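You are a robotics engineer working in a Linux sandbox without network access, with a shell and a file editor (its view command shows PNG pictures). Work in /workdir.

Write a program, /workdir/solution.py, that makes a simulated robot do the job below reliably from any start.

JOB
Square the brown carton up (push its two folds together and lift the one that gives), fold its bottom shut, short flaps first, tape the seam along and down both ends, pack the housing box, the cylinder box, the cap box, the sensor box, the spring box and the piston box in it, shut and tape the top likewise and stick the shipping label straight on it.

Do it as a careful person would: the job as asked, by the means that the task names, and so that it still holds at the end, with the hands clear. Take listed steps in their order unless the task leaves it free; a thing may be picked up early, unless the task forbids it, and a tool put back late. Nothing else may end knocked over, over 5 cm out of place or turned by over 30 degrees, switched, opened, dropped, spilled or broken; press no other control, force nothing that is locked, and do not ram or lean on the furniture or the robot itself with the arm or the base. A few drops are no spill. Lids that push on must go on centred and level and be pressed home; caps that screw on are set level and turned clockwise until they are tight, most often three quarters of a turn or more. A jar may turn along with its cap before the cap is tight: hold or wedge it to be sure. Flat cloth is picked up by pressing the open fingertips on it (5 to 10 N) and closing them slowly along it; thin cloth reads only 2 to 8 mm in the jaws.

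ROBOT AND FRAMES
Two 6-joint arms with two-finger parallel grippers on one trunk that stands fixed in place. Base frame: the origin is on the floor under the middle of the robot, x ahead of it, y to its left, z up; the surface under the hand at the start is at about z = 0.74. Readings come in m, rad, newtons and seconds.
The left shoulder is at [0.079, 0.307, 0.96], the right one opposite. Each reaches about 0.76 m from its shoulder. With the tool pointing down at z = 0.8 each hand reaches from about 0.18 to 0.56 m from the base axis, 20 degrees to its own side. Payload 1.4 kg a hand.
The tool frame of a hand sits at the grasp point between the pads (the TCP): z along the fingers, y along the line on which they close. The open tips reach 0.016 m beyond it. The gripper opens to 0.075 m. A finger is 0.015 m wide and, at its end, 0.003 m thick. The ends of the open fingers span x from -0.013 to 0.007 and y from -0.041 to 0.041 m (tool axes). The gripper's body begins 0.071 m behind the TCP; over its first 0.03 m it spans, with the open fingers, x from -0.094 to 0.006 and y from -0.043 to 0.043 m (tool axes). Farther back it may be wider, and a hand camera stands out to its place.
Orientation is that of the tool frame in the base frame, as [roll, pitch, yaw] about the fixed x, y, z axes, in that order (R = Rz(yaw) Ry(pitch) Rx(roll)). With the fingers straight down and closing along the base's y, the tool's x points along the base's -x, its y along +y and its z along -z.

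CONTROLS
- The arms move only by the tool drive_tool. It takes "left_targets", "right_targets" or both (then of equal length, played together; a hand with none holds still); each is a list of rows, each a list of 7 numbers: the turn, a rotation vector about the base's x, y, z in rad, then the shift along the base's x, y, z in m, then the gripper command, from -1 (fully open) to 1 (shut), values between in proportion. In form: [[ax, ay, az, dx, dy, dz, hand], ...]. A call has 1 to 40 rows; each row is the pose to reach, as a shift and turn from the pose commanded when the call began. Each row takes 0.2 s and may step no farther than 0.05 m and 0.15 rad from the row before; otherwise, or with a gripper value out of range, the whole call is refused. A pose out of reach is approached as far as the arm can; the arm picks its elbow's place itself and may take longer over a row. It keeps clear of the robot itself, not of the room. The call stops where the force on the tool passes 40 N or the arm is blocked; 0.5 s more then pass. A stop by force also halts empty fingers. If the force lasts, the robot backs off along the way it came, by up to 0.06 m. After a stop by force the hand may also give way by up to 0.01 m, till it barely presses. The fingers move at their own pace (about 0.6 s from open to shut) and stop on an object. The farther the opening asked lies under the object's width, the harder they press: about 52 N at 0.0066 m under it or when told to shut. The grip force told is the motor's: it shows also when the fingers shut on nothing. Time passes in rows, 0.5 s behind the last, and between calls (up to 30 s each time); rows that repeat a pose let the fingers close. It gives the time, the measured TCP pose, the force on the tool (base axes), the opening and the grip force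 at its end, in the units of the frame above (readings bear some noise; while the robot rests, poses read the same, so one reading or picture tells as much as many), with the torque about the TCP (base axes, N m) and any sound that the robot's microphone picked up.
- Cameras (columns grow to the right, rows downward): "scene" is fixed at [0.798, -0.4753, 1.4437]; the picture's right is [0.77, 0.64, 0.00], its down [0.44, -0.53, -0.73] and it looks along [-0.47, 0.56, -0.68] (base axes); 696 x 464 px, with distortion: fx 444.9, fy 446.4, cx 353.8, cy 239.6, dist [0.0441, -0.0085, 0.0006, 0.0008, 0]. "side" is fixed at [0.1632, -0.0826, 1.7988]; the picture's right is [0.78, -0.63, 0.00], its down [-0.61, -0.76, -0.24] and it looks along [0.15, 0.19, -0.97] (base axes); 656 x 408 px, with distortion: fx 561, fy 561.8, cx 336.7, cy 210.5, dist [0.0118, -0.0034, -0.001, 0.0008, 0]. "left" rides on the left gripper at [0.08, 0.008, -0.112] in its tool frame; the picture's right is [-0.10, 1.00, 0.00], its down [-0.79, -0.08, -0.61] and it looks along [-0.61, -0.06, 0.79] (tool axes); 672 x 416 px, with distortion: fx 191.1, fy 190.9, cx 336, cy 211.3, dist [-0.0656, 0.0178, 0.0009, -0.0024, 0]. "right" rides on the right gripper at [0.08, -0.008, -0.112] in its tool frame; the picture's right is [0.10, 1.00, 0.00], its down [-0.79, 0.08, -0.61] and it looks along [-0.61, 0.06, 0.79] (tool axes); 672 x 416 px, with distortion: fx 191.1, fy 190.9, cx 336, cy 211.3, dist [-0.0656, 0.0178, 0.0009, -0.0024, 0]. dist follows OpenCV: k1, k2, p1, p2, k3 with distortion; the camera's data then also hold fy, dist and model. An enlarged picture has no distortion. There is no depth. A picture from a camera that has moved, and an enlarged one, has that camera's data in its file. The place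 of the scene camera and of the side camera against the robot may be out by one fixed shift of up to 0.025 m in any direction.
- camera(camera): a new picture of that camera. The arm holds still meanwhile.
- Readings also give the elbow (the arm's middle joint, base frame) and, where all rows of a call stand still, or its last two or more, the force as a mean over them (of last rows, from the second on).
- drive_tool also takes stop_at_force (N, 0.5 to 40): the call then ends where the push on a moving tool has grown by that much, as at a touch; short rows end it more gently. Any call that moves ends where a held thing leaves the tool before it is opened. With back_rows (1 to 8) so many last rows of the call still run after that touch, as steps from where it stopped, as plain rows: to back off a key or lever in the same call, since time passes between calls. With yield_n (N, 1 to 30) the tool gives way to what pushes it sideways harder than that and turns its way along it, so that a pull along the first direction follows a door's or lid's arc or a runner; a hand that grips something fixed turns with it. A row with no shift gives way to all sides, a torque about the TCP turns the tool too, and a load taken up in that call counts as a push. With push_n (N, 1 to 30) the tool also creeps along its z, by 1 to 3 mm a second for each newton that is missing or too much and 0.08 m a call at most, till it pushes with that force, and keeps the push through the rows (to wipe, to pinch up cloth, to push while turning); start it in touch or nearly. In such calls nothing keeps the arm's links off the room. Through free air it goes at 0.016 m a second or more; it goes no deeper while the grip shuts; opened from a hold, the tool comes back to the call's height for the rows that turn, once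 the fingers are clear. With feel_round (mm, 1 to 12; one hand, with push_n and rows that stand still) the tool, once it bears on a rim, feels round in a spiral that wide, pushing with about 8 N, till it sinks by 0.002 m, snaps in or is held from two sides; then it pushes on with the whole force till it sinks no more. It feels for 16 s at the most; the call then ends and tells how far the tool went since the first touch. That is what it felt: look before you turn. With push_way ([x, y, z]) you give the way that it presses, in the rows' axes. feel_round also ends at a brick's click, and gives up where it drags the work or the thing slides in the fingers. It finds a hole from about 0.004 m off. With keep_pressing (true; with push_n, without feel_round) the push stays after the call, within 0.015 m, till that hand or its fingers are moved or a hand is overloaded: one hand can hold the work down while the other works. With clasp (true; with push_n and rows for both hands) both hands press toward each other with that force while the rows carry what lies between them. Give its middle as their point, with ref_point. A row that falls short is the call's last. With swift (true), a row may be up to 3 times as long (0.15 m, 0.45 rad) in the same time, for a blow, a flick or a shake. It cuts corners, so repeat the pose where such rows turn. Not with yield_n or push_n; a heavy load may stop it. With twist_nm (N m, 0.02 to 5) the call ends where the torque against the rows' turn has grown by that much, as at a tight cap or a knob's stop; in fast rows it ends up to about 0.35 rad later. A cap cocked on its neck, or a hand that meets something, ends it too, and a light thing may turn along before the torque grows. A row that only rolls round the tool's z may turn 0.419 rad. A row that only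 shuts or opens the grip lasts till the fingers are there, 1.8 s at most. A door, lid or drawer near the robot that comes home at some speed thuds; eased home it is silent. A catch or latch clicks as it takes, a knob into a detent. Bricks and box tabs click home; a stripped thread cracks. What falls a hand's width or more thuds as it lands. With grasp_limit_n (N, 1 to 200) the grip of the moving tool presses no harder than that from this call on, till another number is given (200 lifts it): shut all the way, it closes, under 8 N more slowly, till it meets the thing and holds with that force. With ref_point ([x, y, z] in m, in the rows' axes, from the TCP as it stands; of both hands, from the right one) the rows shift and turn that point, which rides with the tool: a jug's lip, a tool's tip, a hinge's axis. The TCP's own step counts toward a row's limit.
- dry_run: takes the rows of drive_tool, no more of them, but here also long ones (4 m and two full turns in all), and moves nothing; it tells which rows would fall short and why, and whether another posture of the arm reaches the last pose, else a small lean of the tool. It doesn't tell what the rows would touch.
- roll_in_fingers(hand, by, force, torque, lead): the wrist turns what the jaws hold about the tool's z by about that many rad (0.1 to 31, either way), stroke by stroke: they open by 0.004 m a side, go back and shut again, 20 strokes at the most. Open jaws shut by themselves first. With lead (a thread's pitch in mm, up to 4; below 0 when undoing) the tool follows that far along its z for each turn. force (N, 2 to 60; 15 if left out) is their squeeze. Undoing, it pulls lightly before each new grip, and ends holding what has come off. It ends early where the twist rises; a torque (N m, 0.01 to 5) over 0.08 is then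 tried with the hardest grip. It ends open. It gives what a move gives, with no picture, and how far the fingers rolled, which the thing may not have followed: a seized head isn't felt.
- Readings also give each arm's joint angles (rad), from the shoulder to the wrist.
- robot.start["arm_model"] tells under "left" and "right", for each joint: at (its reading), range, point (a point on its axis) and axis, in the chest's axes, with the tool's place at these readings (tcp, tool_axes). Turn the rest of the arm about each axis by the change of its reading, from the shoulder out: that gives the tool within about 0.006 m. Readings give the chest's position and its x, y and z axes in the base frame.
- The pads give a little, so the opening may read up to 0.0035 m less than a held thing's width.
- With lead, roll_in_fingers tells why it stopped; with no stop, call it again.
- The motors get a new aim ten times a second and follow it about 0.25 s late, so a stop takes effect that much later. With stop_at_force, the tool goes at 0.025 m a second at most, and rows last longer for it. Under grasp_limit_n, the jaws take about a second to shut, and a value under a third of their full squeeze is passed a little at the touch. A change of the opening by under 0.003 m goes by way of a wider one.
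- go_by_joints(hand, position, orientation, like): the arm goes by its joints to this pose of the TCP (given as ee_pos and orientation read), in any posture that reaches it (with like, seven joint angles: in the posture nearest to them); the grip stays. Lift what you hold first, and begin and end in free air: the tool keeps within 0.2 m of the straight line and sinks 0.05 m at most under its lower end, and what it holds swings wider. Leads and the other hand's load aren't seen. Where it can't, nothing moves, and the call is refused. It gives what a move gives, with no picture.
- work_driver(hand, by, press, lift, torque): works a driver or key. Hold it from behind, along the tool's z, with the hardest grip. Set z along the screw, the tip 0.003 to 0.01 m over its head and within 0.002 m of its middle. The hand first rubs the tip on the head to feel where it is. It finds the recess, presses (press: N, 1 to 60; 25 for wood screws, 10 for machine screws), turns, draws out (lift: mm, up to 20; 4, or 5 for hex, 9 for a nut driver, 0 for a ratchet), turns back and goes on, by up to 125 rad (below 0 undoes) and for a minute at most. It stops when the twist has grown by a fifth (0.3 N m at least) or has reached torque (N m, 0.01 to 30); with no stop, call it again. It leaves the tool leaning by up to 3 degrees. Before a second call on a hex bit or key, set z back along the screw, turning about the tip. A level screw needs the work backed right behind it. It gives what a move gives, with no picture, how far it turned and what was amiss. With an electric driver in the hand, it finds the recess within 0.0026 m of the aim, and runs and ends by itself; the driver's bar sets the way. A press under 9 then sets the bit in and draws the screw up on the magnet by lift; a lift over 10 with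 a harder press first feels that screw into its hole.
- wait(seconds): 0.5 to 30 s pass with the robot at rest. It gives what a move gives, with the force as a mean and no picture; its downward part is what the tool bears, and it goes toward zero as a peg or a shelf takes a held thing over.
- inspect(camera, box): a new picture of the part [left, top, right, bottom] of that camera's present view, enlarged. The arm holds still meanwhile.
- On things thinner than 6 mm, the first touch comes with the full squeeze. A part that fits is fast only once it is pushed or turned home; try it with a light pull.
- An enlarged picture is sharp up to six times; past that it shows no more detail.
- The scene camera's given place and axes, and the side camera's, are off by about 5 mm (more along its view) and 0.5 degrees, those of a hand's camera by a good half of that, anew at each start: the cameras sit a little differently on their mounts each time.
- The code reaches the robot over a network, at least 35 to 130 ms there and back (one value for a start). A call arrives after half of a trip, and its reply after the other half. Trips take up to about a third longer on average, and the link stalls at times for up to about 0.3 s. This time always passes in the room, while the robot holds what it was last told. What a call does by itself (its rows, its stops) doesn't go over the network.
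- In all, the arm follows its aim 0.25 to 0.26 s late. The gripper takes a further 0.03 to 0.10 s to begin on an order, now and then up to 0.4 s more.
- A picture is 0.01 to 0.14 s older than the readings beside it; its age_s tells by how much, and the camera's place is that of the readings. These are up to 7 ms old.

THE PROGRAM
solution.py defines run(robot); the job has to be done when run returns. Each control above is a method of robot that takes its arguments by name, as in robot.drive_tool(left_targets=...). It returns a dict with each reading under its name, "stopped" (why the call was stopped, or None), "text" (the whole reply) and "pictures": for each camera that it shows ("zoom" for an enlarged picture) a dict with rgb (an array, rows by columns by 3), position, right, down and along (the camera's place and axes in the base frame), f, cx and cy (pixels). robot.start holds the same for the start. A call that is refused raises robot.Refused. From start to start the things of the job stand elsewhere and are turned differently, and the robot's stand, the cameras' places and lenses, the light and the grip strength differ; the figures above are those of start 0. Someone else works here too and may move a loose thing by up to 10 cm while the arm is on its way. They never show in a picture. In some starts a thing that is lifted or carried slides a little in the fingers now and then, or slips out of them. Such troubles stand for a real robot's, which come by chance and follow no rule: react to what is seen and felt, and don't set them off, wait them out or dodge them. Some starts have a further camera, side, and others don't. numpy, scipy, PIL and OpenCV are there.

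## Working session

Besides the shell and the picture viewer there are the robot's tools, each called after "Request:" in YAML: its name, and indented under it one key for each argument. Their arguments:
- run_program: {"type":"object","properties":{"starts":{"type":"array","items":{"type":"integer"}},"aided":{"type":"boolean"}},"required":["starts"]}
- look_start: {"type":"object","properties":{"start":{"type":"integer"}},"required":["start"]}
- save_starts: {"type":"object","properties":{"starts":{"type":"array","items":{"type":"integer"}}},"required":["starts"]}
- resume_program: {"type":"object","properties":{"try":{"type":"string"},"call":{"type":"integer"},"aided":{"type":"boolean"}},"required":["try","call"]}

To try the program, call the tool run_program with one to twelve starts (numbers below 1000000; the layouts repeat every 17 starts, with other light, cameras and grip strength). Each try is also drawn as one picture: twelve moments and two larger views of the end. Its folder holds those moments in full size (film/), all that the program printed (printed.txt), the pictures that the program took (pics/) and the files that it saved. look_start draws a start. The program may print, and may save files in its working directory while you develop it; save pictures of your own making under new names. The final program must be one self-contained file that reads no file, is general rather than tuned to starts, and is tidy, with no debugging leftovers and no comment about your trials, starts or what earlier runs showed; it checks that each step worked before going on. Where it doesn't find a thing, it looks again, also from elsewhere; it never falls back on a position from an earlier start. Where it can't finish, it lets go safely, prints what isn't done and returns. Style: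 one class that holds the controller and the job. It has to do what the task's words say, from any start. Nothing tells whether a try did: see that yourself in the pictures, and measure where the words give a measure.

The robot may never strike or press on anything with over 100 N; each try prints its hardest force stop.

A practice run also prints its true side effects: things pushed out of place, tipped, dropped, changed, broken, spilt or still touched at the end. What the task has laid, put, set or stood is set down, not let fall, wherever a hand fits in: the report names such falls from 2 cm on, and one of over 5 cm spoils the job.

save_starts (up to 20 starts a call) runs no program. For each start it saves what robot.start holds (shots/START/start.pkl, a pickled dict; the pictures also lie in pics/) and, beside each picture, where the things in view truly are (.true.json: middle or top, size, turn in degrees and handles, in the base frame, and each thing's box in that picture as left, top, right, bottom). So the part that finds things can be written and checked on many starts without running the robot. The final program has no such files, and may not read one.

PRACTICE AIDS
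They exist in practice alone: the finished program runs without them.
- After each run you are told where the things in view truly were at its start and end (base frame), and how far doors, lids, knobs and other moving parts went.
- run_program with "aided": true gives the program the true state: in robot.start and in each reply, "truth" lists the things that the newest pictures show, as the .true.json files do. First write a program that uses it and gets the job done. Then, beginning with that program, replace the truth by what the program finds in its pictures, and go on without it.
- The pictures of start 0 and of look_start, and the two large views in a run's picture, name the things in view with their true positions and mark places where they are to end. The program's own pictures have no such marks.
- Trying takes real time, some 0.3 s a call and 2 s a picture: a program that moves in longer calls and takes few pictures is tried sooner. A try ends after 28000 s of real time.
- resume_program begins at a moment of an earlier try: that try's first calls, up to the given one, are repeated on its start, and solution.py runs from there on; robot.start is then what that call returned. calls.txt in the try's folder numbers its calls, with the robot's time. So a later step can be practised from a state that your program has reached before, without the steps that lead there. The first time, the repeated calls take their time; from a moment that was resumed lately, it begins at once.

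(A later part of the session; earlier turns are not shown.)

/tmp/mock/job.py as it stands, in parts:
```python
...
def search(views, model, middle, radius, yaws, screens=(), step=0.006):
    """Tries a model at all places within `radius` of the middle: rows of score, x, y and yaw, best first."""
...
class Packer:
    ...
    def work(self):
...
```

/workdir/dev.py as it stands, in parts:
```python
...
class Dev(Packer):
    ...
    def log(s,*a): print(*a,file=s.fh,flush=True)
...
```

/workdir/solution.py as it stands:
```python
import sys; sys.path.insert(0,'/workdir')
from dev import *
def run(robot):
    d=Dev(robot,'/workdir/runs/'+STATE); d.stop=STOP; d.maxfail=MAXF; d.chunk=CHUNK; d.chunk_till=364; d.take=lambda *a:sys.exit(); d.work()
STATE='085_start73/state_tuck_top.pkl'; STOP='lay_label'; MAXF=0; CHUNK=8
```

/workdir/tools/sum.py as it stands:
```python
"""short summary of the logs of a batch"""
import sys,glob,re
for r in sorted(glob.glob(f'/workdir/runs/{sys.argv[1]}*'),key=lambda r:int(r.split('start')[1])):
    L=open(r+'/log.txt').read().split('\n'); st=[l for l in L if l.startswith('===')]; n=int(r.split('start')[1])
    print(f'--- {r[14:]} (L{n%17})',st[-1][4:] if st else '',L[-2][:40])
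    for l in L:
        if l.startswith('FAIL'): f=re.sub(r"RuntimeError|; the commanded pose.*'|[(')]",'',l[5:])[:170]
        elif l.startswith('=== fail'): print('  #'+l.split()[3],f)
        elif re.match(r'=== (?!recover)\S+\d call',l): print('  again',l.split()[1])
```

Request:
resume_program:
  try: "085_start73"
  call: 334
  aided: true

```text
start 73: the program ran to its end; ended at 1109 s after 41 calls; force stops 0; side effects: pk carton back top is still touched; pk carton front top is still touched; picture: runs/089_start73/film.png
truly, at the start (base frame, m): brown carton middle [0.468, 0.014, 0.742], turned -93.0 degrees; housing box middle [0.559, 0.381, 0.763], turned -103.0 degrees; brown carton inside top [0.429, 0.017, 0.818], turned -93.0 degrees; cylinder box middle [0.526, 0.255, 0.765], turned -108.0 degrees; cap box middle [0.482, 0.401, 0.766], turned -106.0 degrees; sensor box middle [0.449, 0.275, 0.761], turned -102.0 degrees; spring box middle [0.411, 0.42, 0.762], turned -101.0 degrees; piston box middle [0.378, 0.294, 0.763], turned -107.0 degrees; shipping label middle [0.593, -0.413, 0.815], turned -107.0 degrees; brown carton left bottom flap middle [0.391, 0.054, 0.748], turned to 0.0 degrees (shut 90.0, open 0.0); order board middle [0.459, 0.337, 0.744], turned -105.0 degrees; brown carton front bottom flap middle [0.385, 0.019, 0.742], turned to 0.0 degrees (shut 90.0, open 0.0); brown carton back bottom flap middle [0.376, -0.13, 0.751], turned to 0.0 degrees (shut 90.0, open 0.0); brown carton left wall middle [0.47, 0.049, 0.748], turned to 2.0 degrees (shut 90.0, open 0.0); brown carton right bottom flap middle [0.378, -0.166, 0.744], turned to -0.0 degrees (shut 90.0, open 0.0); brown carton back wall middle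 [0.459, -0.135, 0.751], turned to 178.0 degrees (shut 90.0, open 0.0)
truly, at the end (base frame, m): brown carton middle [0.51, -0.119, 0.787], turned -45.0 degrees; housing box middle [0.517, -0.196, 0.762], turned 132.0 degrees; brown carton inside top [0.455, -0.174, 0.748], turned -45.0 degrees; cylinder box middle [0.474, -0.235, 0.764], turned 135.0 degrees; cap box middle [0.409, -0.171, 0.765], turned 134.0 degrees; sensor box middle [0.454, -0.132, 0.76], turned -47.0 degrees; spring box middle [0.44, -0.204, 0.795], turned 136.0 degrees; piston box middle [0.478, -0.155, 0.79], turned -46.0 degrees; shipping label middle [0.593, -0.413, 0.815], turned -107.0 degrees; brown carton left top flap middle [0.407, -0.122, 0.829], turned to 90.0 degrees (shut 90.0, open 0.0); brown carton left wall middle [0.379, -0.097, 0.787], turned to 87.4 degrees (shut 90.0, open 0.0); brown carton front top flap middle [0.483, -0.146, 0.833], turned to 90.3 degrees (shut 90.0, open 0.0); brown carton left bottom flap middle [0.407, -0.122, 0.745], turned to 89.7 degrees (shut 90.0, open 0.0); brown carton back top flap middle [0.433, -0.205, 0.833], turned to 90.0 degrees (shut 90.0, open 0.0); brown carton back wall middle [0.405, -0.232, 0.787], turned to 92.6 degrees (shut 90.0, open 0.0); brown carton front bottom flap middle [0.483, -0.146, 0.742], turned to 90.0 degrees (shut 90.0, open 0.0)
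truly, parts that move: brown carton left bottom flap turns from 90 (shut) to 0 (open) degrees: 0 at the start, 0 to 89.9 on the way, 89.7 at the end; brown carton front bottom flap turns from 90 (shut) to 0 (open) degrees: 0 at the start, 0 to 90.1 on the way, 90 at the end; brown carton back bottom flap turns from 90 (shut) to 0 (open) degrees: 0 at the start, 0 to 90.1 on the way, 90 at the end; brown carton left wall turns from 90 (shut) to 0 (open) degrees: 2 at the start, 2 to 87.4 on the way, 87.4 at the end; brown carton right bottom flap turns from 90 (shut) to 0 (open) degrees: -0 at the start, -0 to -0 on the way, -0 at the end; brown carton back wall turns from 90 (shut) to 0 (open) degrees: 178 at the start, 92.6 to 178 on the way, 92.6 at the end; brown carton left top flap turns from 90 (shut) to 0 (open) degrees: 67.6 at the start, 67.5 to 104.2 on the way, 90 at the end; brown carton right top flap turns from 90 (shut) to 0 (open) degrees: 66 at the start, 66 to 90.9 on the way, 90 at the end
```

```bash
cd /workdir; cut -c1-170 runs/089*/log.txt | grep -v "tape R\|tape L\|fit[0-9]W" | tail -n +10
```

```text
   fit4 0.71 [444 -170 -56] c93 [63 5 66 -2] err[1 0 0 -1]
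   plan shuttin m1  5s
   fit4 0.82 [441 -171 -56] c94 [65 1 66 0] err[-2 -1 0 -1]
#359 perform L Re[-2 -1 -4] 
#360 perform L Re[0 -2 -5]F[2 0 5] ltf=95 ktf=-5
#361 perform L Re[0 -2 -5]F[2 1 5] ltf=102
#362 perform L op2.6 Re[0 -2 -5]F[2 1 6] ftf=4
#363 perform L op2.6 Re[0 -2 -6]F[1 0 6] ltf=104 ftf=39
#364 perform L op2.6 Re[1 -2 -6] ltf=88 ktf=-1 rtf=91
#365 perform L op2.6 RF[8 -1 0] 
#366 perform LF[2 0 4] op2.6 R 
#367 perform LF[-2 4 5] op2.6 R ftf=73 rtf=88
#368 perform Le[-1 3 -9] Re[4 1 0] carton[496 -124 787 -55 90] ltf=90 ktf=3
#369 perform Le[-19 10 -5]F[1 -2 15] Re[14 -2 -4]F[2 0 10] carton[510 -119 787 -45 90] ktf=90 rtf=90 ftf=90
#370 perform Le[-12 14 -9]F[-1 -1 17] Re[14 -3 -4]F[4 0 10] 
#371 perform Le[-12 15 -8]F[-1 0 17] R 
   fit3 0.74 [462 -177 -46] c94 [81 87 86 86] err[1 -1 0 -1]
   fit3 0.64 [462 -177 -46] c94 [92 98 89 32] err[1 -1 0 -1]
STOPPED
```

```bash
cd /workdir; cat > /tmp/whole.py <<'E'
import sys; sys.path.insert(0,'/workdir')
from dev import *
def run(robot):
    d=Dev(robot); d.stop=STOP; d.maxfail=2
    m=re.search(r'start(\d+)',os.getcwd()+' '+os.path.realpath('.'))
    y=d.truth['brown carton']['centre']
    d.log('cwd',os.getcwd(),list(d.cameras))
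    if m and int(m.group(1)) in NOSIDE: d.cameras.pop('side',0); d.errors.pop('side',0); d.log('no side')
    d.work()
E
(cat /tmp/whole.py; echo "STOP=None; NOSIDE=(88,94)") > solution.py; cp -r src /tmp/src_090; head -3 runs/089*/job.py >/dev/null; grep -c . runs/089*/log.txt
```

```text
29
```

Request:
run_program:
  starts: [85,88,94,95,97,98,99,101]
  aided: true

```text
start 85: the program ran to its end; ended at 1276 s after 414 calls; force stops 0; side effects: none; picture: runs/090_start85/film.png
truly, at the start (base frame, m): brown carton middle [0.281, 0.073, 0.742], turned -26.0 degrees; housing box middle [0.398, 0.46, 0.763], turned -86.0 degrees; brown carton inside top [0.263, 0.038, 0.818], turned -26.0 degrees; cylinder box middle [0.402, 0.33, 0.765], turned -91.0 degrees; cap box middle [0.318, 0.458, 0.766], turned -89.0 degrees; sensor box middle [0.322, 0.328, 0.761], turned -85.0 degrees; spring box middle [0.245, 0.455, 0.762], turned -84.0 degrees; piston box middle [0.249, 0.325, 0.763], turned -90.0 degrees; shipping label middle [0.441, -0.294, 0.815], turned -120.0 degrees; brown carton left wall middle [0.25, 0.089, 0.748], turned to 2.0 degrees (shut 90.0, open 0.0); brown carton left bottom flap middle [0.214, 0.017, 0.748], turned to 0.0 degrees (shut 90.0, open 0.0); brown carton front bottom flap middle [0.244, -0.002, 0.742], turned to 0.0 degrees (shut 90.0, open 0.0); brown carton left top flap middle [0.285, 0.161, 0.748], turned to 0.0 degrees (shut 90.0, open 0.0); brown carton front top flap middle [0.318, 0.149, 0.742], turned to 0.0 degrees (shut 90.0, open 0.0); order board middle [0.315, 0.389, 0.744], turned -88.0 degrees; brown carton back wall middle [0.415, 0.007, 0.751], turned to 178.0 degrees (shut 90.0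, open 0.0)
truly, at the end (base frame, m): brown carton middle [0.439, 0.042, 0.787], turned -36.0 degrees; housing box middle [0.442, -0.046, 0.763], turned 142.0 degrees; brown carton inside top [0.394, -0.02, 0.748], turned -36.0 degrees; cylinder box middle [0.411, -0.087, 0.765], turned -34.0 degrees; cap box middle [0.34, -0.03, 0.766], turned -40.0 degrees; sensor box middle [0.355, 0.27, 0.788], turned -98.0 degrees; spring box middle [0.245, 0.455, 0.762], turned -84.0 degrees; piston box middle [0.249, 0.325, 0.763], turned -90.0 degrees; shipping label middle [0.441, -0.294, 0.815], turned -120.0 degrees; red tape gun middle [0.238, -0.443, 0.769], turned -83.0 degrees; brown carton back top flap middle [0.354, -0.087, 0.871], turned to -0.9 degrees (shut 90.0, open 0.0); brown carton back wall middle [0.354, -0.086, 0.787], turned to 92.6 degrees (shut 90.0, open 0.0); label feeder middle [0.464, -0.307, 0.777], turned -120.0 degrees; brown carton left top flap middle [0.305, 0.044, 0.867], turned to -0.8 degrees (shut 90.0, open 0.0); brown carton left wall middle [0.306, 0.044, 0.787], turned to 87.4 degrees (shut 90.0, open 0.0); brown carton back bottom flap middle [0.376, -0.055, 0.742], turned to 90.4 degrees (shut 90.0, open 0.0)
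truly, parts that move: brown carton left wall turns from 90 (shut) to 0 (open) degrees: 2 at the start, 2 to 91.9 on the way, 87.4 at the end; brown carton left bottom flap turns from 90 (shut) to 0 (open) degrees: 0 at the start, -0.8 to 172 on the way, 90.6 at the end; brown carton front bottom flap turns from 90 (shut) to 0 (open) degrees: 0 at the start, 0 to 90.5 on the way, 90.3 at the end; brown carton left top flap turns from 90 (shut) to 0 (open) degrees: 0 at the start, -0.8 to 1.7 on the way, -0.8 at the end; brown carton front top flap turns from 90 (shut) to 0 (open) degrees: 0 at the start, -0.6 to 1.2 on the way, -0.6 at the end; brown carton back wall turns from 90 (shut) to 0 (open) degrees: 178 at the start, 49.2 to 178 on the way, 92.6 at the end; brown carton back bottom flap turns from 90 (shut) to 0 (open) degrees: 0 at the start, -1.3 to 90.5 on the way, 90.4 at the end; brown carton right bottom flap turns from 90 (shut) to 0 (open) degrees: -0 at the start, -0 to 172 on the way, 90 at the end

start 88: the program crashed; ended at 0 s after 0 calls; force stops 0; side effects: none; picture: runs/090_start88/film.png
truly, at the start (base frame, m): housing box middle [0.52, 0.457, 0.763], turned -84.0 degrees; brown carton inside top [0.408, 0.073, 0.818], turned -110.0 degrees; cylinder box middle [0.528, 0.327, 0.765], turned -89.0 degrees; cap box middle [0.44, 0.452, 0.766], turned -87.0 degrees; sensor box middle [0.449, 0.322, 0.761], turned -83.0 degrees; spring box middle [0.367, 0.447, 0.762], turned -82.0 degrees; piston box middle [0.376, 0.317, 0.763], turned -88.0 degrees; shipping label middle [0.601, -0.294, 0.815], turned -72.0 degrees; brown carton back bottom flap middle [0.317, -0.053, 0.751], turned to 0.0 degrees (shut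 90.0, open 0.0); brown carton right bottom flap middle [0.308, -0.087, 0.744], turned to -0.0 degrees (shut 90.0, open 0.0); brown carton front bottom flap middle [0.367, 0.088, 0.742], turned to 0.0 degrees (shut 90.0, open 0.0); brown carton back wall middle [0.396, -0.081, 0.751], turned to 178.0 degrees (shut 90.0, open 0.0); brown carton left bottom flap middle [0.382, 0.12, 0.748], turned to 0.0 degrees (shut 90.0, open 0.0); brown carton right wall middle [0.384, -0.114, 0.744], turned to 2.0 degrees (shut 90.0, open 0.0); brown carton left wall middle [0.457, 0.093, 0.748], turned to 2.0 degrees (shut 90.0, open 0.0); brown carton back top flap middle [0.475, -0.109, 0.751], turned to 0.0 degrees (shut 90.0, open 0.0)
truly, at the end (base frame, m): housing box middle [0.52, 0.457, 0.763], turned -84.0 degrees; brown carton inside top [0.408, 0.073, 0.818], turned -110.0 degrees; cylinder box middle [0.528, 0.327, 0.765], turned -89.0 degrees; cap box middle [0.44, 0.452, 0.766], turned -87.0 degrees; sensor box middle [0.449, 0.322, 0.761], turned -83.0 degrees; spring box middle [0.367, 0.447, 0.762], turned -82.0 degrees; piston box middle [0.376, 0.317, 0.763], turned -88.0 degrees; shipping label middle [0.601, -0.294, 0.815], turned -72.0 degrees; brown carton back bottom flap middle [0.317, -0.053, 0.751], turned to 0.0 degrees (shut 90.0, open 0.0); brown carton right bottom flap middle [0.308, -0.087, 0.744], turned to -0.0 degrees (shut 90.0, open 0.0); brown carton front bottom flap middle [0.367, 0.088, 0.742], turned to 0.0 degrees (shut 90.0, open 0.0); brown carton back wall middle [0.396, -0.081, 0.751], turned to 178.0 degrees (shut 90.0, open 0.0); brown carton left bottom flap middle [0.382, 0.12, 0.748], turned to 0.0 degrees (shut 90.0, open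 0.0); brown carton right wall middle [0.384, -0.114, 0.744], turned to 2.0 degrees (shut 90.0, open 0.0); brown carton left wall middle [0.457, 0.093, 0.748], turned to 2.0 degrees (shut 90.0, open 0.0); brown carton back top flap middle [0.475, -0.109, 0.751], turned to 0.0 degrees (shut 90.0, open 0.0)
truly, parts that move: brown carton back bottom flap turns from 90 (shut) to 0 (open) degrees: 0 at the start, 0 to 0 on the way, 0 at the end; brown carton right bottom flap turns from 90 (shut) to 0 (open) degrees: -0 at the start, -0 to -0 on the way, -0 at the end; brown carton front bottom flap turns from 90 (shut) to 0 (open) degrees: 0 at the start, 0 to 0 on the way, 0 at the end; brown carton back wall turns from 90 (shut) to 0 (open) degrees: 178 at the start, 178 to 178 on the way, 178 at the end; brown carton left bottom flap turns from 90 (shut) to 0 (open) degrees: 0 at the start, 0 to 0 on the way, 0 at the end; brown carton right wall turns from 90 (shut) to 0 (open) degrees: 2 at the start, 2 to 2 on the way, 2 at the end; brown carton left wall turns from 90 (shut) to 0 (open) degrees: 2 at the start, 2 to 2 on the way, 2 at the end; brown carton back top flap turns from 90 (shut) to 0 (open) degrees: 0 at the start, 0 to 0 on the way, 0 at the end
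Traceback (most recent call last):
  File "solution.py", line 6, in run
    y=d.truth['brown carton']['centre']
      ~~~~~~~^^^^^^^^^^^^^^^^
KeyError: 'brown carton'

start 94: the program ran to its end; ended at 1200 s after 367 calls; force stops 0; side effects: none; picture: runs/090_start94/film.png
truly, at the start (base frame, m): brown carton middle [0.432, -0.011, 0.742], turned -81.0 degrees; housing box middle [0.478, 0.394, 0.763], turned -73.0 degrees; brown carton inside top [0.392, -0.017, 0.818], turned -81.0 degrees; cylinder box middle [0.511, 0.268, 0.765], turned -78.0 degrees; cap box middle [0.401, 0.373, 0.766], turned -76.0 degrees; sensor box middle [0.434, 0.247, 0.761], turned -72.0 degrees; spring box middle [0.33, 0.355, 0.762], turned -71.0 degrees; piston box middle [0.363, 0.229, 0.763], turned -77.0 degrees; shipping label middle [0.53, -0.424, 0.815], turned -59.0 degrees; brown carton front bottom flap middle [0.349, -0.024, 0.742], turned to 0.0 degrees (shut 90.0, open 0.0); brown carton left bottom flap middle [0.347, 0.012, 0.748], turned to 0.0 degrees (shut 90.0, open 0.0); brown carton back bottom flap middle [0.371, -0.172, 0.751], turned to 0.0 degrees (shut 90.0, open 0.0); brown carton left wall middle [0.426, 0.023, 0.748], turned to 2.0 degrees (shut 90.0, open 0.0); brown carton back wall middle [0.454, -0.159, 0.751], turned to 178.0 degrees (shut 90.0, open 0.0); order board middle [0.413, 0.306, 0.744], turned -75.0 degrees; brown carton left top flap middle [0.505, 0.035, 0.748], turned to 0.0 degrees (shut 90.0, open 0.0)
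truly, at the end (base frame, m): brown carton middle [0.437, 0.015, 0.787], turned -70.0 degrees; housing box middle [0.41, -0.058, 0.762], turned 105.0 degrees; brown carton inside top [0.365, -0.012, 0.748], turned -70.0 degrees; cylinder box middle [0.357, -0.073, 0.764], turned -68.0 degrees; cap box middle [0.326, 0.013, 0.765], turned 110.0 degrees; sensor box middle [0.382, 0.029, 0.76], turned -71.0 degrees; spring box middle [0.336, -0.031, 0.796], turned -70.0 degrees; piston box middle [0.391, -0.006, 0.791], turned 109.0 degrees; shipping label middle [0.53, -0.424, 0.815], turned -59.0 degrees; red tape gun middle [0.335, -0.423, 0.769], turned -81.0 degrees; order board middle [0.413, 0.306, 0.744], turned -75.0 degrees; brown carton back top flap middle [0.295, -0.043, 0.871], turned to 0.7 degrees (shut 90.0, open 0.0); brown carton right top flap middle [0.391, -0.085, 0.839], turned to 75.6 degrees (shut 90.0, open 0.0); brown carton left wall middle [0.328, 0.091, 0.787], turned to 88.0 degrees (shut 90.0, open 0.0); brown carton right wall middle [0.404, -0.119, 0.787], turned to 88.0 degrees (shut 90.0, open 0.0); brown carton left top flap middle [0.341, 0.057, 0.839], turned to 75.2 degrees (shut 90.0, open 0.0)
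truly, parts that move: brown carton front bottom flap turns from 90 (shut) to 0 (open) degrees: 0 at the start, 0 to 90.7 on the way, 90.3 at the end; brown carton left bottom flap turns from 90 (shut) to 0 (open) degrees: 0 at the start, -0.3 to 172 on the way, 89.8 at the end; brown carton back bottom flap turns from 90 (shut) to 0 (open) degrees: 0 at the start, -0.8 to 90.5 on the way, 90 at the end; brown carton left wall turns from 90 (shut) to 0 (open) degrees: 2 at the start, 2 to 89.9 on the way, 88 at the end; brown carton back wall turns from 90 (shut) to 0 (open) degrees: 178 at the start, 51.6 to 178 on the way, 92 at the end; brown carton left top flap turns from 90 (shut) to 0 (open) degrees: 0 at the start, 0 to 124.7 on the way, 75.2 at the end; brown carton front top flap turns from 90 (shut) to 0 (open) degrees: 0 at the start, -1.2 to 0.6 on the way, -1.1 at the end; brown carton back top flap turns from 90 (shut) to 0 (open) degrees: 0 at the start, 0 to 0.8 on the way, 0.7 at the end

start 95: the program crashed; ended at 0 s after 0 calls; force stops 0; side effects: none; picture: runs/090_start95/film.png
truly, at the start (base frame, m): housing box middle [0.381, 0.54, 0.763], turned -89.0 degrees; brown carton inside top [0.303, 0.167, 0.818], turned -91.0 degrees; cylinder box middle [0.379, 0.41, 0.765], turned -94.0 degrees; cap box middle [0.301, 0.542, 0.766], turned -92.0 degrees; sensor box middle [0.299, 0.412, 0.761], turned -88.0 degrees; spring box middle [0.228, 0.543, 0.762], turned -87.0 degrees; piston box middle [0.226, 0.413, 0.763], turned -93.0 degrees; shipping label middle [0.48, -0.303, 0.815], turned -110.0 degrees; brown carton back bottom flap middle [0.255, 0.018, 0.751], turned to 0.0 degrees (shut 90.0, open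 0.0); brown carton right bottom flap middle [0.258, -0.017, 0.744], turned to -0.0 degrees (shut 90.0, open 0.0); brown carton back wall middle [0.339, 0.016, 0.751], turned to 178.0 degrees (shut 90.0, open 0.0); brown carton right wall middle [0.338, -0.019, 0.744], turned to 2.0 degrees (shut 90.0, open 0.0); brown carton left bottom flap middle [0.263, 0.203, 0.748], turned to 0.0 degrees (shut 90.0, open 0.0); brown carton left wall middle [0.343, 0.201, 0.748], turned to 2.0 degrees (shut 90.0, open 0.0); brown carton front bottom flap middle [0.259, 0.168, 0.742], turned to 0.1 degrees (shut 90.0, open 0.0); brown carton back top flap middle [0.423, 0.014, 0.751], turned to 0.0 degrees (shut 90.0, open 0.0)
truly, at the end (base frame, m): housing box middle [0.381, 0.54, 0.763], turned -89.0 degrees; brown carton inside top [0.303, 0.167, 0.818], turned -91.0 degrees; cylinder box middle [0.379, 0.41, 0.765], turned -94.0 degrees; cap box middle [0.301, 0.542, 0.766], turned -92.0 degrees; sensor box middle [0.299, 0.412, 0.761], turned -88.0 degrees; spring box middle [0.228, 0.543, 0.762], turned -87.0 degrees; piston box middle [0.226, 0.413, 0.763], turned -93.0 degrees; shipping label middle [0.48, -0.303, 0.815], turned -110.0 degrees; brown carton back bottom flap middle [0.255, 0.018, 0.751], turned to 0.0 degrees (shut 90.0, open 0.0); brown carton right bottom flap middle [0.258, -0.017, 0.744], turned to -0.0 degrees (shut 90.0, open 0.0); brown carton back wall middle [0.339, 0.016, 0.751], turned to 178.0 degrees (shut 90.0, open 0.0); brown carton right wall middle [0.338, -0.019, 0.744], turned to 2.0 degrees (shut 90.0, open 0.0); brown carton left bottom flap middle [0.263, 0.203, 0.748], turned to 0.0 degrees (shut 90.0, open 0.0); brown carton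 left wall middle [0.343, 0.201, 0.748], turned to 2.0 degrees (shut 90.0, open 0.0); brown carton front bottom flap middle [0.259, 0.168, 0.742], turned to 0.1 degrees (shut 90.0, open 0.0); brown carton back top flap middle [0.423, 0.014, 0.751], turned to 0.0 degrees (shut 90.0, open 0.0)
truly, parts that move: brown carton back bottom flap turns from 90 (shut) to 0 (open) degrees: 0 at the start, 0 to 0 on the way, 0 at the end; brown carton right bottom flap turns from 90 (shut) to 0 (open) degrees: -0 at the start, -0 to -0 on the way, -0 at the end; brown carton back wall turns from 90 (shut) to 0 (open) degrees: 178 at the start, 178 to 178 on the way, 178 at the end; brown carton right wall turns from 90 (shut) to 0 (open) degrees: 2 at the start, 2 to 2 on the way, 2 at the end; brown carton left bottom flap turns from 90 (shut) to 0 (open) degrees: 0 at the start, 0 to 0 on the way, 0 at the end; brown carton left wall turns from 90 (shut) to 0 (open) degrees: 2 at the start, 2 to 2 on the way, 2 at the end; brown carton front bottom flap turns from 90 (shut) to 0 (open) degrees: 0.1 at the start, 0.1 to 0.1 on the way, 0.1 at the end; brown carton back top flap turns from 90 (shut) to 0 (open) degrees: 0 at the start, 0 to 0 on the way, 0 at the end
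Traceback (most recent call last):
  File "solution.py", line 6, in run
    y=d.truth['brown carton']['centre']
      ~~~~~~~^^^^^^^^^^^^^^^^
KeyError: 'brown carton'

start 97: the program ran to its end; ended at 699 s after 230 calls; force stops 0; side effects: pk gun is still touched; picture: runs/090_start97/film.png
truly, at the start (base frame, m): brown carton middle [0.396, 0.189, 0.742], turned -81.0 degrees; housing box middle [0.339, 0.531, 0.763], turned 7.0 degrees; brown carton inside top [0.356, 0.183, 0.818], turned -81.0 degrees; cylinder box middle [0.469, 0.542, 0.765], turned 2.0 degrees; cap box middle [0.346, 0.451, 0.766], turned 4.0 degrees; sensor box middle [0.475, 0.462, 0.761], turned 8.0 degrees; spring box middle [0.352, 0.378, 0.762], turned 9.0 degrees; piston box middle [0.482, 0.389, 0.763], turned 3.0 degrees; shipping label middle [0.57, -0.298, 0.815], turned -93.0 degrees; brown carton back bottom flap middle [0.336, 0.028, 0.751], turned to 0.0 degrees (shut 90.0, open 0.0); brown carton back wall middle [0.418, 0.041, 0.751], turned to 178.0 degrees (shut 90.0, open 0.0); brown carton front bottom flap middle [0.313, 0.176, 0.742], turned to 0.0 degrees (shut 90.0, open 0.0); brown carton left bottom flap middle [0.311, 0.211, 0.748], turned to 0.0 degrees (shut 90.0, open 0.0); brown carton left wall middle [0.39, 0.224, 0.748], turned to 2.0 degrees (shut 90.0, open 0.0); brown carton back top flap middle [0.501, 0.054, 0.751], turned to 0.0 degrees (shut 90.0, open 0.0); brown carton front top flap middle [0.478, 0.202, 0.742], turned to 0.0 degrees (shut 90.0, open 0.0)
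truly, at the end (base frame, m): brown carton middle [0.367, -0.099, 0.861], turned -30.0 degrees; housing box middle [0.339, 0.531, 0.763], turned 7.0 degrees; brown carton inside top [0.405, -0.033, 0.901], turned -30.0 degrees; cylinder box middle [0.469, 0.542, 0.765], turned 2.0 degrees; cap box middle [0.346, 0.452, 0.766], turned 4.0 degrees; sensor box middle [0.475, 0.462, 0.761], turned 8.0 degrees; spring box middle [0.352, 0.379, 0.762], turned 9.0 degrees; piston box middle [0.482, 0.391, 0.763], turned 3.0 degrees; shipping label middle [0.57, -0.298, 0.815], turned -93.0 degrees; red tape gun middle [0.407, -0.374, 0.843], turned -89.0 degrees; brown carton back bottom flap middle [0.429, -0.002, 0.907], turned to 90.5 degrees (shut 90.0, open 0.0); brown carton left bottom flap middle [0.343, 0.002, 0.899], turned to 95.8 degrees (shut 90.0, open 0.0); brown carton back wall middle [0.448, 0.031, 0.861], turned to 92.1 degrees (shut 90.0, open 0.0); label feeder middle [0.596, -0.3, 0.777], turned -93.0 degrees; brown carton left wall middle [0.31, 0.022, 0.861], turned to 87.9 degrees (shut 90.0, open 0.0); brown carton front top flap middle [0.367, -0.099, 0.778], turned to 0.5 degrees (shut 90.0, open 0.0)
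truly, parts that move: brown carton back bottom flap turns from 90 (shut) to 0 (open) degrees: 0 at the start, -1.9 to 90.5 on the way, 90.5 at the end; brown carton back wall turns from 90 (shut) to 0 (open) degrees: 178 at the start, 50.3 to 178 on the way, 92.1 at the end; brown carton front bottom flap turns from 90 (shut) to 0 (open) degrees: 0 at the start, 0 to 90.6 on the way, 90.5 at the end; brown carton left bottom flap turns from 90 (shut) to 0 (open) degrees: 0 at the start, 0 to 172 on the way, 95.8 at the end; brown carton left wall turns from 90 (shut) to 0 (open) degrees: 2 at the start, 2 to 91.4 on the way, 87.9 at the end; brown carton back top flap turns from 90 (shut) to 0 (open) degrees: 0 at the start, -0.6 to 0 on the way, 0 at the end; brown carton front top flap turns from 90 (shut) to 0 (open) degrees: 0 at the start, 0 to 1.6 on the way, 0.5 at the end; brown carton right bottom flap turns from 90 (shut) to 0 (open) degrees: -0 at the start, -0 to 171.8 on the way, 95.7 at the end

start 98: the program ran to its end; ended at 709 s after 232 calls; force stops 0; side effects: pk carton back bottom is still touched; pk carton front bottom is still touched; pk gun is still touched; picture: runs/090_start98/film.png
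truly, at the start (base frame, m): brown carton middle [0.44, 0.041, 0.742], turned -99.0 degrees; housing box middle [0.477, 0.444, 0.763], turned -75.0 degrees; brown carton inside top [0.401, 0.046, 0.819], turned -99.0 degrees; cylinder box middle [0.506, 0.317, 0.765], turned -80.0 degrees; cap box middle [0.399, 0.426, 0.766], turned -78.0 degrees; sensor box middle [0.428, 0.299, 0.761], turned -74.0 degrees; spring box middle [0.328, 0.41, 0.762], turned -73.0 degrees; piston box middle [0.357, 0.283, 0.763], turned -79.0 degrees; shipping label middle [0.555, -0.285, 0.815], turned -74.0 degrees; order board middle [0.41, 0.359, 0.744], turned -77.0 degrees; brown carton front bottom flap middle [0.357, 0.053, 0.742], turned to 0.0 degrees (shut 90.0, open 0.0); brown carton back bottom flap middle [0.335, -0.095, 0.751], turned to 0.0 degrees (shut 90.0, open 0.0); brown carton left bottom flap middle [0.367, 0.087, 0.749], turned to 0.0 degrees (shut 90.0, open 0.0); brown carton back wall middle [0.418, -0.108, 0.751], turned to 178.0 degrees (shut 90.0, open 0.0); brown carton left wall middle [0.446, 0.075, 0.749], turned to 2.0 degrees (shut 90.0, open 0.0); brown carton front top flap middle [0.523, 0.028, 0.742], turned to 0.0 degrees (shut 90.0, open 0.0)
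truly, at the end (base frame, m): brown carton middle [0.318, -0.042, 0.861], turned -43.0 degrees; housing box middle [0.477, 0.444, 0.763], turned -75.0 degrees; brown carton inside top [0.37, 0.015, 0.901], turned -43.0 degrees; cylinder box middle [0.506, 0.317, 0.765], turned -80.0 degrees; cap box middle [0.399, 0.426, 0.766], turned -78.0 degrees; sensor box middle [0.428, 0.299, 0.761], turned -74.0 degrees; spring box middle [0.328, 0.41, 0.762], turned -73.0 degrees; piston box middle [0.357, 0.283, 0.763], turned -79.0 degrees; shipping label middle [0.555, -0.285, 0.815], turned -74.0 degrees; brown carton left bottom flap middle [0.317, 0.064, 0.898], turned to 98.3 degrees (shut 90.0, open 0.0); brown carton left wall middle [0.289, 0.09, 0.861], turned to 88.9 degrees (shut 90.0, open 0.0); red tape gun middle [0.389, -0.368, 0.838], turned -94.0 degrees; brown carton front bottom flap middle [0.344, -0.014, 0.907], turned to 90.1 degrees (shut 90.0, open 0.0); brown carton back bottom flap middle [0.398, 0.041, 0.906], turned to 91.0 degrees (shut 90.0, open 0.0); brown carton back wall middle [0.425, 0.069, 0.861], turned to 91.1 degrees (shut 90.0, open 0.0); brown carton left top flap middle [0.289, 0.09, 0.781], turned to 0.0 degrees (shut 90.0, open 0.0)
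truly, parts that move: brown carton front bottom flap turns from 90 (shut) to 0 (open) degrees: 0 at the start, 0 to 90.9 on the way, 90.1 at the end; brown carton back bottom flap turns from 90 (shut) to 0 (open) degrees: 0 at the start, -1.5 to 91 on the way, 91 at the end; brown carton left bottom flap turns from 90 (shut) to 0 (open) degrees: 0 at the start, -1 to 172 on the way, 98.3 at the end; brown carton back wall turns from 90 (shut) to 0 (open) degrees: 178 at the start, 57.9 to 178 on the way, 91.1 at the end; brown carton left wall turns from 90 (shut) to 0 (open) degrees: 2 at the start, 2 to 122.1 on the way, 88.9 at the end; brown carton front top flap turns from 90 (shut) to 0 (open) degrees: 0 at the start, -0.7 to 1.3 on the way, -0.7 at the end; brown carton left top flap turns from 90 (shut) to 0 (open) degrees: 0 at the start, 0 to 0 on the way, 0 at the end; brown carton back top flap turns from 90 (shut) to 0 (open) degrees: -0 at the start, -0 to 0.5 on the way, 0.5 at the end

start 99: the program ran to its end; ended at 1901 s after 626 calls; force stops 0; side effects: none; picture: runs/090_start99/film.png
truly, at the start (base frame, m): brown carton middle [0.475, 0.023, 0.742], turned -62.0 degrees; housing box middle [0.355, 0.239, 0.763], turned 96.0 degrees; brown carton inside top [0.44, 0.004, 0.818], turned -62.0 degrees; cylinder box middle [0.345, 0.369, 0.765], turned 91.0 degrees; cap box middle [0.435, 0.245, 0.766], turned 93.0 degrees; sensor box middle [0.425, 0.375, 0.761], turned 97.0 degrees; spring box middle [0.508, 0.251, 0.762], turned 98.0 degrees; piston box middle [0.498, 0.38, 0.763], turned 92.0 degrees; shipping label middle [0.636, -0.411, 0.815], turned -91.0 degrees; order board middle [0.435, 0.313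, 0.744], turned 94.0 degrees; brown carton left bottom flap middle [0.388, 0.016, 0.748], turned to 0.0 degrees (shut 90.0, open 0.0); brown carton front bottom flap middle [0.401, -0.017, 0.742], turned to 0.0 degrees (shut 90.0, open 0.0); brown carton left wall middle [0.458, 0.054, 0.748], turned to 2.0 degrees (shut 90.0, open 0.0); brown carton back bottom flap middle [0.472, -0.149, 0.751], turned to 0.0 degrees (shut 90.0, open 0.0); brown carton left top flap middle [0.529, 0.092, 0.748], turned to 0.0 degrees (shut 90.0, open 0.0); brown carton right bottom flap middle [0.492, -0.178, 0.744], turned to -0.0 degrees (shut 90.0, open 0.0)
truly, at the end (base frame, m): brown carton middle [0.493, -0.043, 0.787], turned -44.0 degrees; shipping label middle [0.636, -0.411, 0.815], turned -91.0 degrees; red tape gun middle [0.427, -0.414, 0.769], turned -90.0 degrees; label feeder middle [0.662, -0.411, 0.777], turned -91.0 degrees; hose plug middle [0.648, -0.522, 0.746], turned -90.0 degrees; hose plug middle [0.648, -0.558, 0.746], turned 90.0 degrees; brown carton right wall middle [0.523, -0.178, 0.787], turned to 87.5 degrees (shut 90.0, open 0.0); hose plug middle [0.648, -0.587, 0.746], turned -90.0 degrees; brown carton right top flap middle [0.494, -0.153, 0.829], turned to 90.0 degrees (shut 90.0, open 0.0); hose plug middle [0.648, -0.623, 0.746], turned 90.0 degrees; air hose middle [0.751, -0.54, 0.743]; brown carton back wall middle [0.391, -0.158, 0.787], turned to 92.5 degrees (shut 90.0, open 0.0); brown carton back top flap middle [0.418, -0.131, 0.833], turned to 90.1 degrees (shut 90.0, open 0.0); order board middle [0.435, 0.313, 0.744], turned 94.0 degrees; brown carton back bottom flap middle [0.418, -0.131, 0.742], turned to 90.0 degrees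 (shut 90.0, open 0.0); air hose middle [0.751, -0.605, 0.743]
truly, parts that move: brown carton left bottom flap turns from 90 (shut) to 0 (open) degrees: 0 at the start, -0.4 to 172 on the way, 89.7 at the end; brown carton front bottom flap turns from 90 (shut) to 0 (open) degrees: 0 at the start, 0 to 90.6 on the way, 90 at the end; brown carton left wall turns from 90 (shut) to 0 (open) degrees: 2 at the start, 2 to 90.2 on the way, 87.5 at the end; brown carton back bottom flap turns from 90 (shut) to 0 (open) degrees: 0 at the start, -1.4 to 90.5 on the way, 90 at the end; brown carton left top flap turns from 90 (shut) to 0 (open) degrees: 0 at the start, 0 to 111 on the way, 90 at the end; brown carton right bottom flap turns from 90 (shut) to 0 (open) degrees: -0 at the start, -0 to 172 on the way, 89.7 at the end; brown carton back wall turns from 90 (shut) to 0 (open) degrees: 178 at the start, 53.6 to 178 on the way, 92.5 at the end; brown carton front top flap turns from 90 (shut) to 0 (open) degrees: 0 at the start, -0.4 to 90.3 on the way, 90.3 at the end

start 101: the program ran to its end; ended at 685 s after 220 calls; force stops 0; side effects: none; picture: runs/090_start101/film.png
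truly, at the start (base frame, m): brown carton middle [0.367, 0.103, 0.742], turned -93.0 degrees; housing box middle [0.218, 0.363, 0.763], turned 96.0 degrees; brown carton inside top [0.328, 0.105, 0.818], turned -93.0 degrees; cylinder box middle [0.209, 0.492, 0.765], turned 91.0 degrees; cap box middle [0.298, 0.369, 0.766], turned 93.0 degrees; sensor box middle [0.288, 0.498, 0.761], turned 97.0 degrees; spring box middle [0.371, 0.374, 0.762], turned 98.0 degrees; piston box middle [0.361, 0.504, 0.763], turned 92.0 degrees; shipping label middle [0.454, -0.276, 0.815], turned -110.0 degrees; brown carton back bottom flap middle [0.275, -0.042, 0.751], turned to 0.0 degrees (shut 90.0, open 0.0); brown carton front bottom flap middle [0.284, 0.107, 0.742], turned to 0.0 degrees (shut 90.0, open 0.0); brown carton back wall middle [0.359, -0.047, 0.751], turned to 178.0 degrees (shut 90.0, open 0.0); brown carton left bottom flap middle [0.289, 0.142, 0.748], turned to 0.0 degrees (shut 90.0, open 0.0); brown carton right wall middle [0.357, -0.082, 0.744], turned to 2.0 degrees (shut 90.0, open 0.0); brown carton left wall middle [0.369, 0.138, 0.748], turned to 2.0 degrees (shut 90.0, open 0.0); order board middle [0.298, 0.437, 0.744], turned 94.0 degrees
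truly, at the end (base frame, m): brown carton middle [0.37, -0.127, 0.861], turned -41.0 degrees; housing box middle [0.218, 0.363, 0.763], turned 96.0 degrees; brown carton inside top [0.42, -0.069, 0.901], turned -41.0 degrees; cylinder box middle [0.209, 0.492, 0.765], turned 91.0 degrees; cap box middle [0.298, 0.369, 0.766], turned 93.0 degrees; sensor box middle [0.288, 0.498, 0.761], turned 97.0 degrees; spring box middle [0.371, 0.374, 0.762], turned 98.0 degrees; piston box middle [0.361, 0.504, 0.763], turned 92.0 degrees; shipping label middle [0.454, -0.276, 0.815], turned -110.0 degrees; brown carton left bottom flap middle [0.365, -0.023, 0.899], turned to 96.1 degrees (shut 90.0, open 0.0); brown carton front bottom flap middle [0.395, -0.098, 0.907], turned to 90.5 degrees (shut 90.0, open 0.0); brown carton left wall middle [0.338, 0.002, 0.861], turned to 88.0 degrees (shut 90.0, open 0.0); brown carton right bottom flap middle [0.479, -0.118, 0.899], turned to 96.3 degrees (shut 90.0, open 0.0); brown carton back bottom flap middle [0.449, -0.043, 0.907], turned to 90.5 degrees (shut 90.0, open 0.0); brown carton back wall middle [0.474, -0.014, 0.861], turned to 92.0 degrees (shut 90.0, open 0.0); brown carton right wall middle [0.507, -0.144, 0.861], turned to 88.0 degrees (shut 90.0, open 0.0)
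truly, parts that move: brown carton back bottom flap turns from 90 (shut) to 0 (open) degrees: 0 at the start, -1 to 90.5 on the way, 90.5 at the end; brown carton front bottom flap turns from 90 (shut) to 0 (open) degrees: 0 at the start, 0 to 90.7 on the way, 90.5 at the end; brown carton back wall turns from 90 (shut) to 0 (open) degrees: 178 at the start, 53.3 to 178 on the way, 92 at the end; brown carton left bottom flap turns from 90 (shut) to 0 (open) degrees: 0 at the start, -0.6 to 172 on the way, 96.1 at the end; brown carton right wall turns from 90 (shut) to 0 (open) degrees: 2 at the start, 2 to 126.7 on the way, 88 at the end; brown carton left wall turns from 90 (shut) to 0 (open) degrees: 2 at the start, 2 to 92.1 on the way, 88 at the end; brown carton back top flap turns from 90 (shut) to 0 (open) degrees: 0 at the start, 0 to 0.5 on the way, 0.5 at the end; brown carton right top flap turns from 90 (shut) to 0 (open) degrees: -0 at the start, -0 to -0 on the way, -0 at the end
```

```bash
cd /workdir; python3 tools/sum.py 090; grep -h "^cwd\|^no side" runs/090*/log.txt
```

```text
--- 090_start85 (L0) fail412 call 412 t=1276 real=1365 cpu=126 STOPPED
  #299 pack-sensor stopped in row 7 left hand: the held thing left the tool pack:1990 approach:1769 travel:1436 move:1298
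  #396 pack-sensor the left hand cannot reach where it should pack:1989 take:1888 approach:1769 travel:1436
  #412 pack-sensor the left hand cannot reach where it should pack:1989 take:1888 approach:1769 travel:1436
cwd /workdir/runs/090_start101 ['scene', 'right', 'left', 'side']
cwd /workdir/runs/090_start85 ['scene', 'right', 'left', 'side']
cwd /workdir/runs/090_start94 ['scene', 'right', 'left', 'side']
no side
cwd /workdir/runs/090_start97 ['scene', 'right', 'left', 'side']
cwd /workdir/runs/090_start98 ['scene', 'right', 'left', 'side']
cwd /workdir/runs/090_start99 ['scene', 'right', 'left', 'side']Traceback (most recent call last):
  File "/workdir/tools/sum.py", line 5, in <module>
    print(f'--- {r[14:]} (L{n%17})',st[-1][4:] if st else '',L[-2][:40])
                                                             ~^^^^
IndexError: list index out of range
```

```bash
cd /workdir; sed -i "/y=d.truth/d; /d.log('cwd'/d" /tmp/whole.py; sed -i 's/L\[-2\]\[:40\]/L[-2:][0][:40]/' tools/sum.py; python3 tools/sum.py 090 | cut -c1-190 | tail -n +5
```

```text
--- 090_start88 (L3)  
--- 090_start94 (L9) park-left-right call 367 t=1200 real=1297 cpu=169 END ['fold the short top flaps']
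  again tuck_top329
  again tuck_top341
  again tuck_top353
  again tuck_top365
--- 090_start95 (L10)  
--- 090_start97 (L12) fail228 call 228 t=699 real=835 cpu=104 STOPPED
  #178 seal-bottom the tape has a gap seal:1940
  #206 seal-bottom there is no room to work seal:1937 tape:1950 steps_for:1774
  #228 seal-bottom there is no room to work seal:1937 tape:1950 steps_for:1774
--- 090_start98 (L13) fail230 call 230 t=708 real=858 cpu=138 STOPPED
  #162 seal-bottom something holds the right hand back seal:1937 tape:1955 move:1300 settle:1324
  #196 seal-bottom there is no room to work seal:1937 tape:1950 steps_for:1774
  #230 seal-bottom there is no room to work seal:1937 tape:1950 steps_for:1774
--- 090_start99 (L14) fail624 call 624 t=1900 real=1986 cpu=211 STOPPED
  #73 square_up the carton did not open square_up:1831
  #98 square_up the carton did not open square_up:1831
  #624 lay_label the label does not lie still lay_label:1998 take:1896
--- 090_start101 (L16) fail218 call 218 t=684 real=792 cpu=107 STOPPED
  #58 square_up the carton did not open square_up:1831
  #81 square_up the carton did not open square_up:1831
  #218 seal-bottom the tape has a gap seal:1940
```

```bash
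cd /workdir; for s in 99 101; do echo "-- $s"; sed -n '/=== survey/,/=== square_up/p' runs/090_start$s/log.txt | grep -v "fit[0-9]\|let_go\|===" | cut -c1-150; done; for s in 85 94 97 98; do grep -h "touch\|span" runs/090_start$s/log.txt | tr -s ' ' | tr '\n' ' '; echo; done
```

```text
-- 99
   plan squarin hoistin m-0  7s
   plan squarin hoistin m10 [514 31 -85] 14s
#52 perform L RF[-6 -3 -2] carton[511 27 742 -86 0]
#65 square_ Le[-6 4 0]F[-4 2 8] Re[-8 -3 1]F[-5 -1 9] 
   touch left -0.1
   touch right -0.3
#66 square_ L R 
#67 square_ L R 
#68 square_ R 
#69 square_ Le[-1 -6 1]F[1 13 4] Re[-3 6 2]F[1 -14 2] 
   span362 [-107.9 4.7 3.1] [254.4 3.1 8.9]
#70 square_ Le[0 -3 0]F[-6 12 6] Re[6 1 11]F[3 -13 2] carton[514 29 764 -85 12]
   span365 [-110.1 5.1 2.4] [245.8 11.8 81.4]
#71 square_ L R carton[511 26 742 -86 0]
#72 square_ L 
#73 square_ L R 
FAIL square_up RuntimeError('the carton did not open') square_up:1831
#89 square_ Le[-6 5 0]F[-6 2 8] Re[-8 -3 1]F[-2 -1 8] 
   touch left -0.3
   touch right 0.1
#90 square_ L R 
#91 square_ L 
#92 square_ Le[0 -5 1]F[3 14 3] Re[-3 7 3]F[-2 -14 1] 
   span362 [-108.1 3.8 3.7] [253.6 1.0 9.9]
#93 square_ Le[0 -3 0]F[1 12 5] Re[5 0 7]F[-6 -13 3] carton[514 28 763 -85 11]
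   span364 [-110.1 3.7 2.8] [245.9 8.6 77.0]
#94 square_ LF[4 0 0] R carton[512 25 742 -86 0]
#95 square_ L 
#96 square_ L 
#97 square_ L 
#98 square_ L R 
FAIL square_up RuntimeError('the carton did not open') square_up:1831
#114 square_ Le[-5 5 0]F[-7 1 9] Re[-6 -3 1]F[-2 1 7] 
   touch left -0.1
   touch right 0.2
#115 square_ L R 
#116 square_ L R 
#117 square_ Le[1 -5 0]F[2 14 5] Re[-2 7 3]F[9 -17 0] 
   span362 [-108.9 -14.4 2.0] [253.5 -16.1 10.5]
#118 square_ Le[1 -4 -1]F[5 11 4] Re[0 14 14]F[4 -10 3] lw=33
   span351 [-109.3 -14.3 1.9] [232.3 -13.7 83.9]
#119 square_ L Re[5 5 13] carton[514 32 742 -85 0]
#120 square_ L RF[-7 1 -2] carton[518 42 742 -84 0] lw=84
#121 square_ L R 
-- 101
#51 square_ Le[-6 3 -1]F[0 0 7] op0.4 Re[-14 -6 -3]F[-5 -6 14] 
   touch left -2.0
   touch right -4.1
#52 square_ L op0.4 R 
#53 square_ Le[-4 -6 0]F[-2 12 4] op0.4 Re[-1 6 1]F[0 -12 0] 
   span362 [-107.7 -16.9 2.0] [254.7 -14.4 8.2]
#54 square_ Le[-4 -1 -1]F[1 12 4] op0.4 Re[19 4 14]F[0 -16 0] carton[372 110 765 -90 12]
   span364 [-112.2 -16.8 1.5] [241.3 5.9 84.2]
#55 square_ L op0.4 R carton[364 103 742 -93 0]
#56 square_ R 
#57 square_ R 
#58 square_ LF[5 0 -3] op0.4 RF[5 2 -4] 
FAIL square_up RuntimeError('the carton did not open') square_up:1831
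#74 square_ Le[-4 4 0]F[-2 0 9] Re[-11 -6 0]F[-9 -8 21] 
   touch left -0.4
   touch right -0.6
#75 square_ L R 
#76 square_ Le[-3 -4 0]F[2 15 1] Re[-2 8 3]F[2 -12 0] 
   span362 [-108.9 -16.9 2.5] [253.4 -16.5 10.2]
#77 square_ LF[4 13 1] Re[17 3 11]F[0 -13 1] carton[368 110 764 -90 12]
   span364 [-112.3 -16.4 2.2] [242.5 2.4 81.1]
#78 square_ L RF[2 2 -5] carton[362 104 742 -93 0]
#79 square_ L R 
#80 square_ R 
#81 square_ L R 
FAIL square_up RuntimeError('the carton did not open') square_up:1831
#97 square_ Le[-5 4 1]F[-1 1 8] Re[-10 -5 1]F[-4 -6 17] 
   touch left 0.2
   touch right 0.3
#98 square_ L R 
#99 square_ Le[-4 -5 0]F[-1 12 2] Re[1 7 5]F[-5 -11 4] 
   span363 [-108.6 -17.2 2.1] [254.2 -12.2 11.8]
#100 square_ Le[-5 -3 -1]F[2 10 1] Re[14 19 22]F[-1 -8 2] carton[364 106 742 -90 0] lw=36
   span348 [-109.8 -18.3 1.8] [226.3 0.1 91.9]
#101 square_ L Re[5 7 10] 
#102 square_ L R carton[367 126 742 -92 0] lw=85
#103 square_ L R 
 touch left -1.0  touch right -5.4  span363 [-108.2 -22.1 2.0] [255.0 -20.2 9.5]  span346 [-109.3 -23.0 1.0] [223.2 -5.9 95.6] 
 touch left -0.4  touch right -2.2  span363 [-107.4 -15.4 2.1] [255.2 -13.1 10.5]  span353 [-108.5 -15.5 1.8] [235.6 -11.3 79.5] 
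 touch left -1.4  touch right -1.1  span362 [-107.2 -2.7 3.1] [254.3 -0.4 8.5]  span351 [-108.9 -2.2 2.3] [232.2 4.0 84.6] 
 touch left -3.3  touch right -2.2  span362 [-106.6 -28.0 1.7] [255.7 -32.6 8.2]  span350 [-107.9 -27.9 1.8] [232.2 -21.4 83.3] 
```

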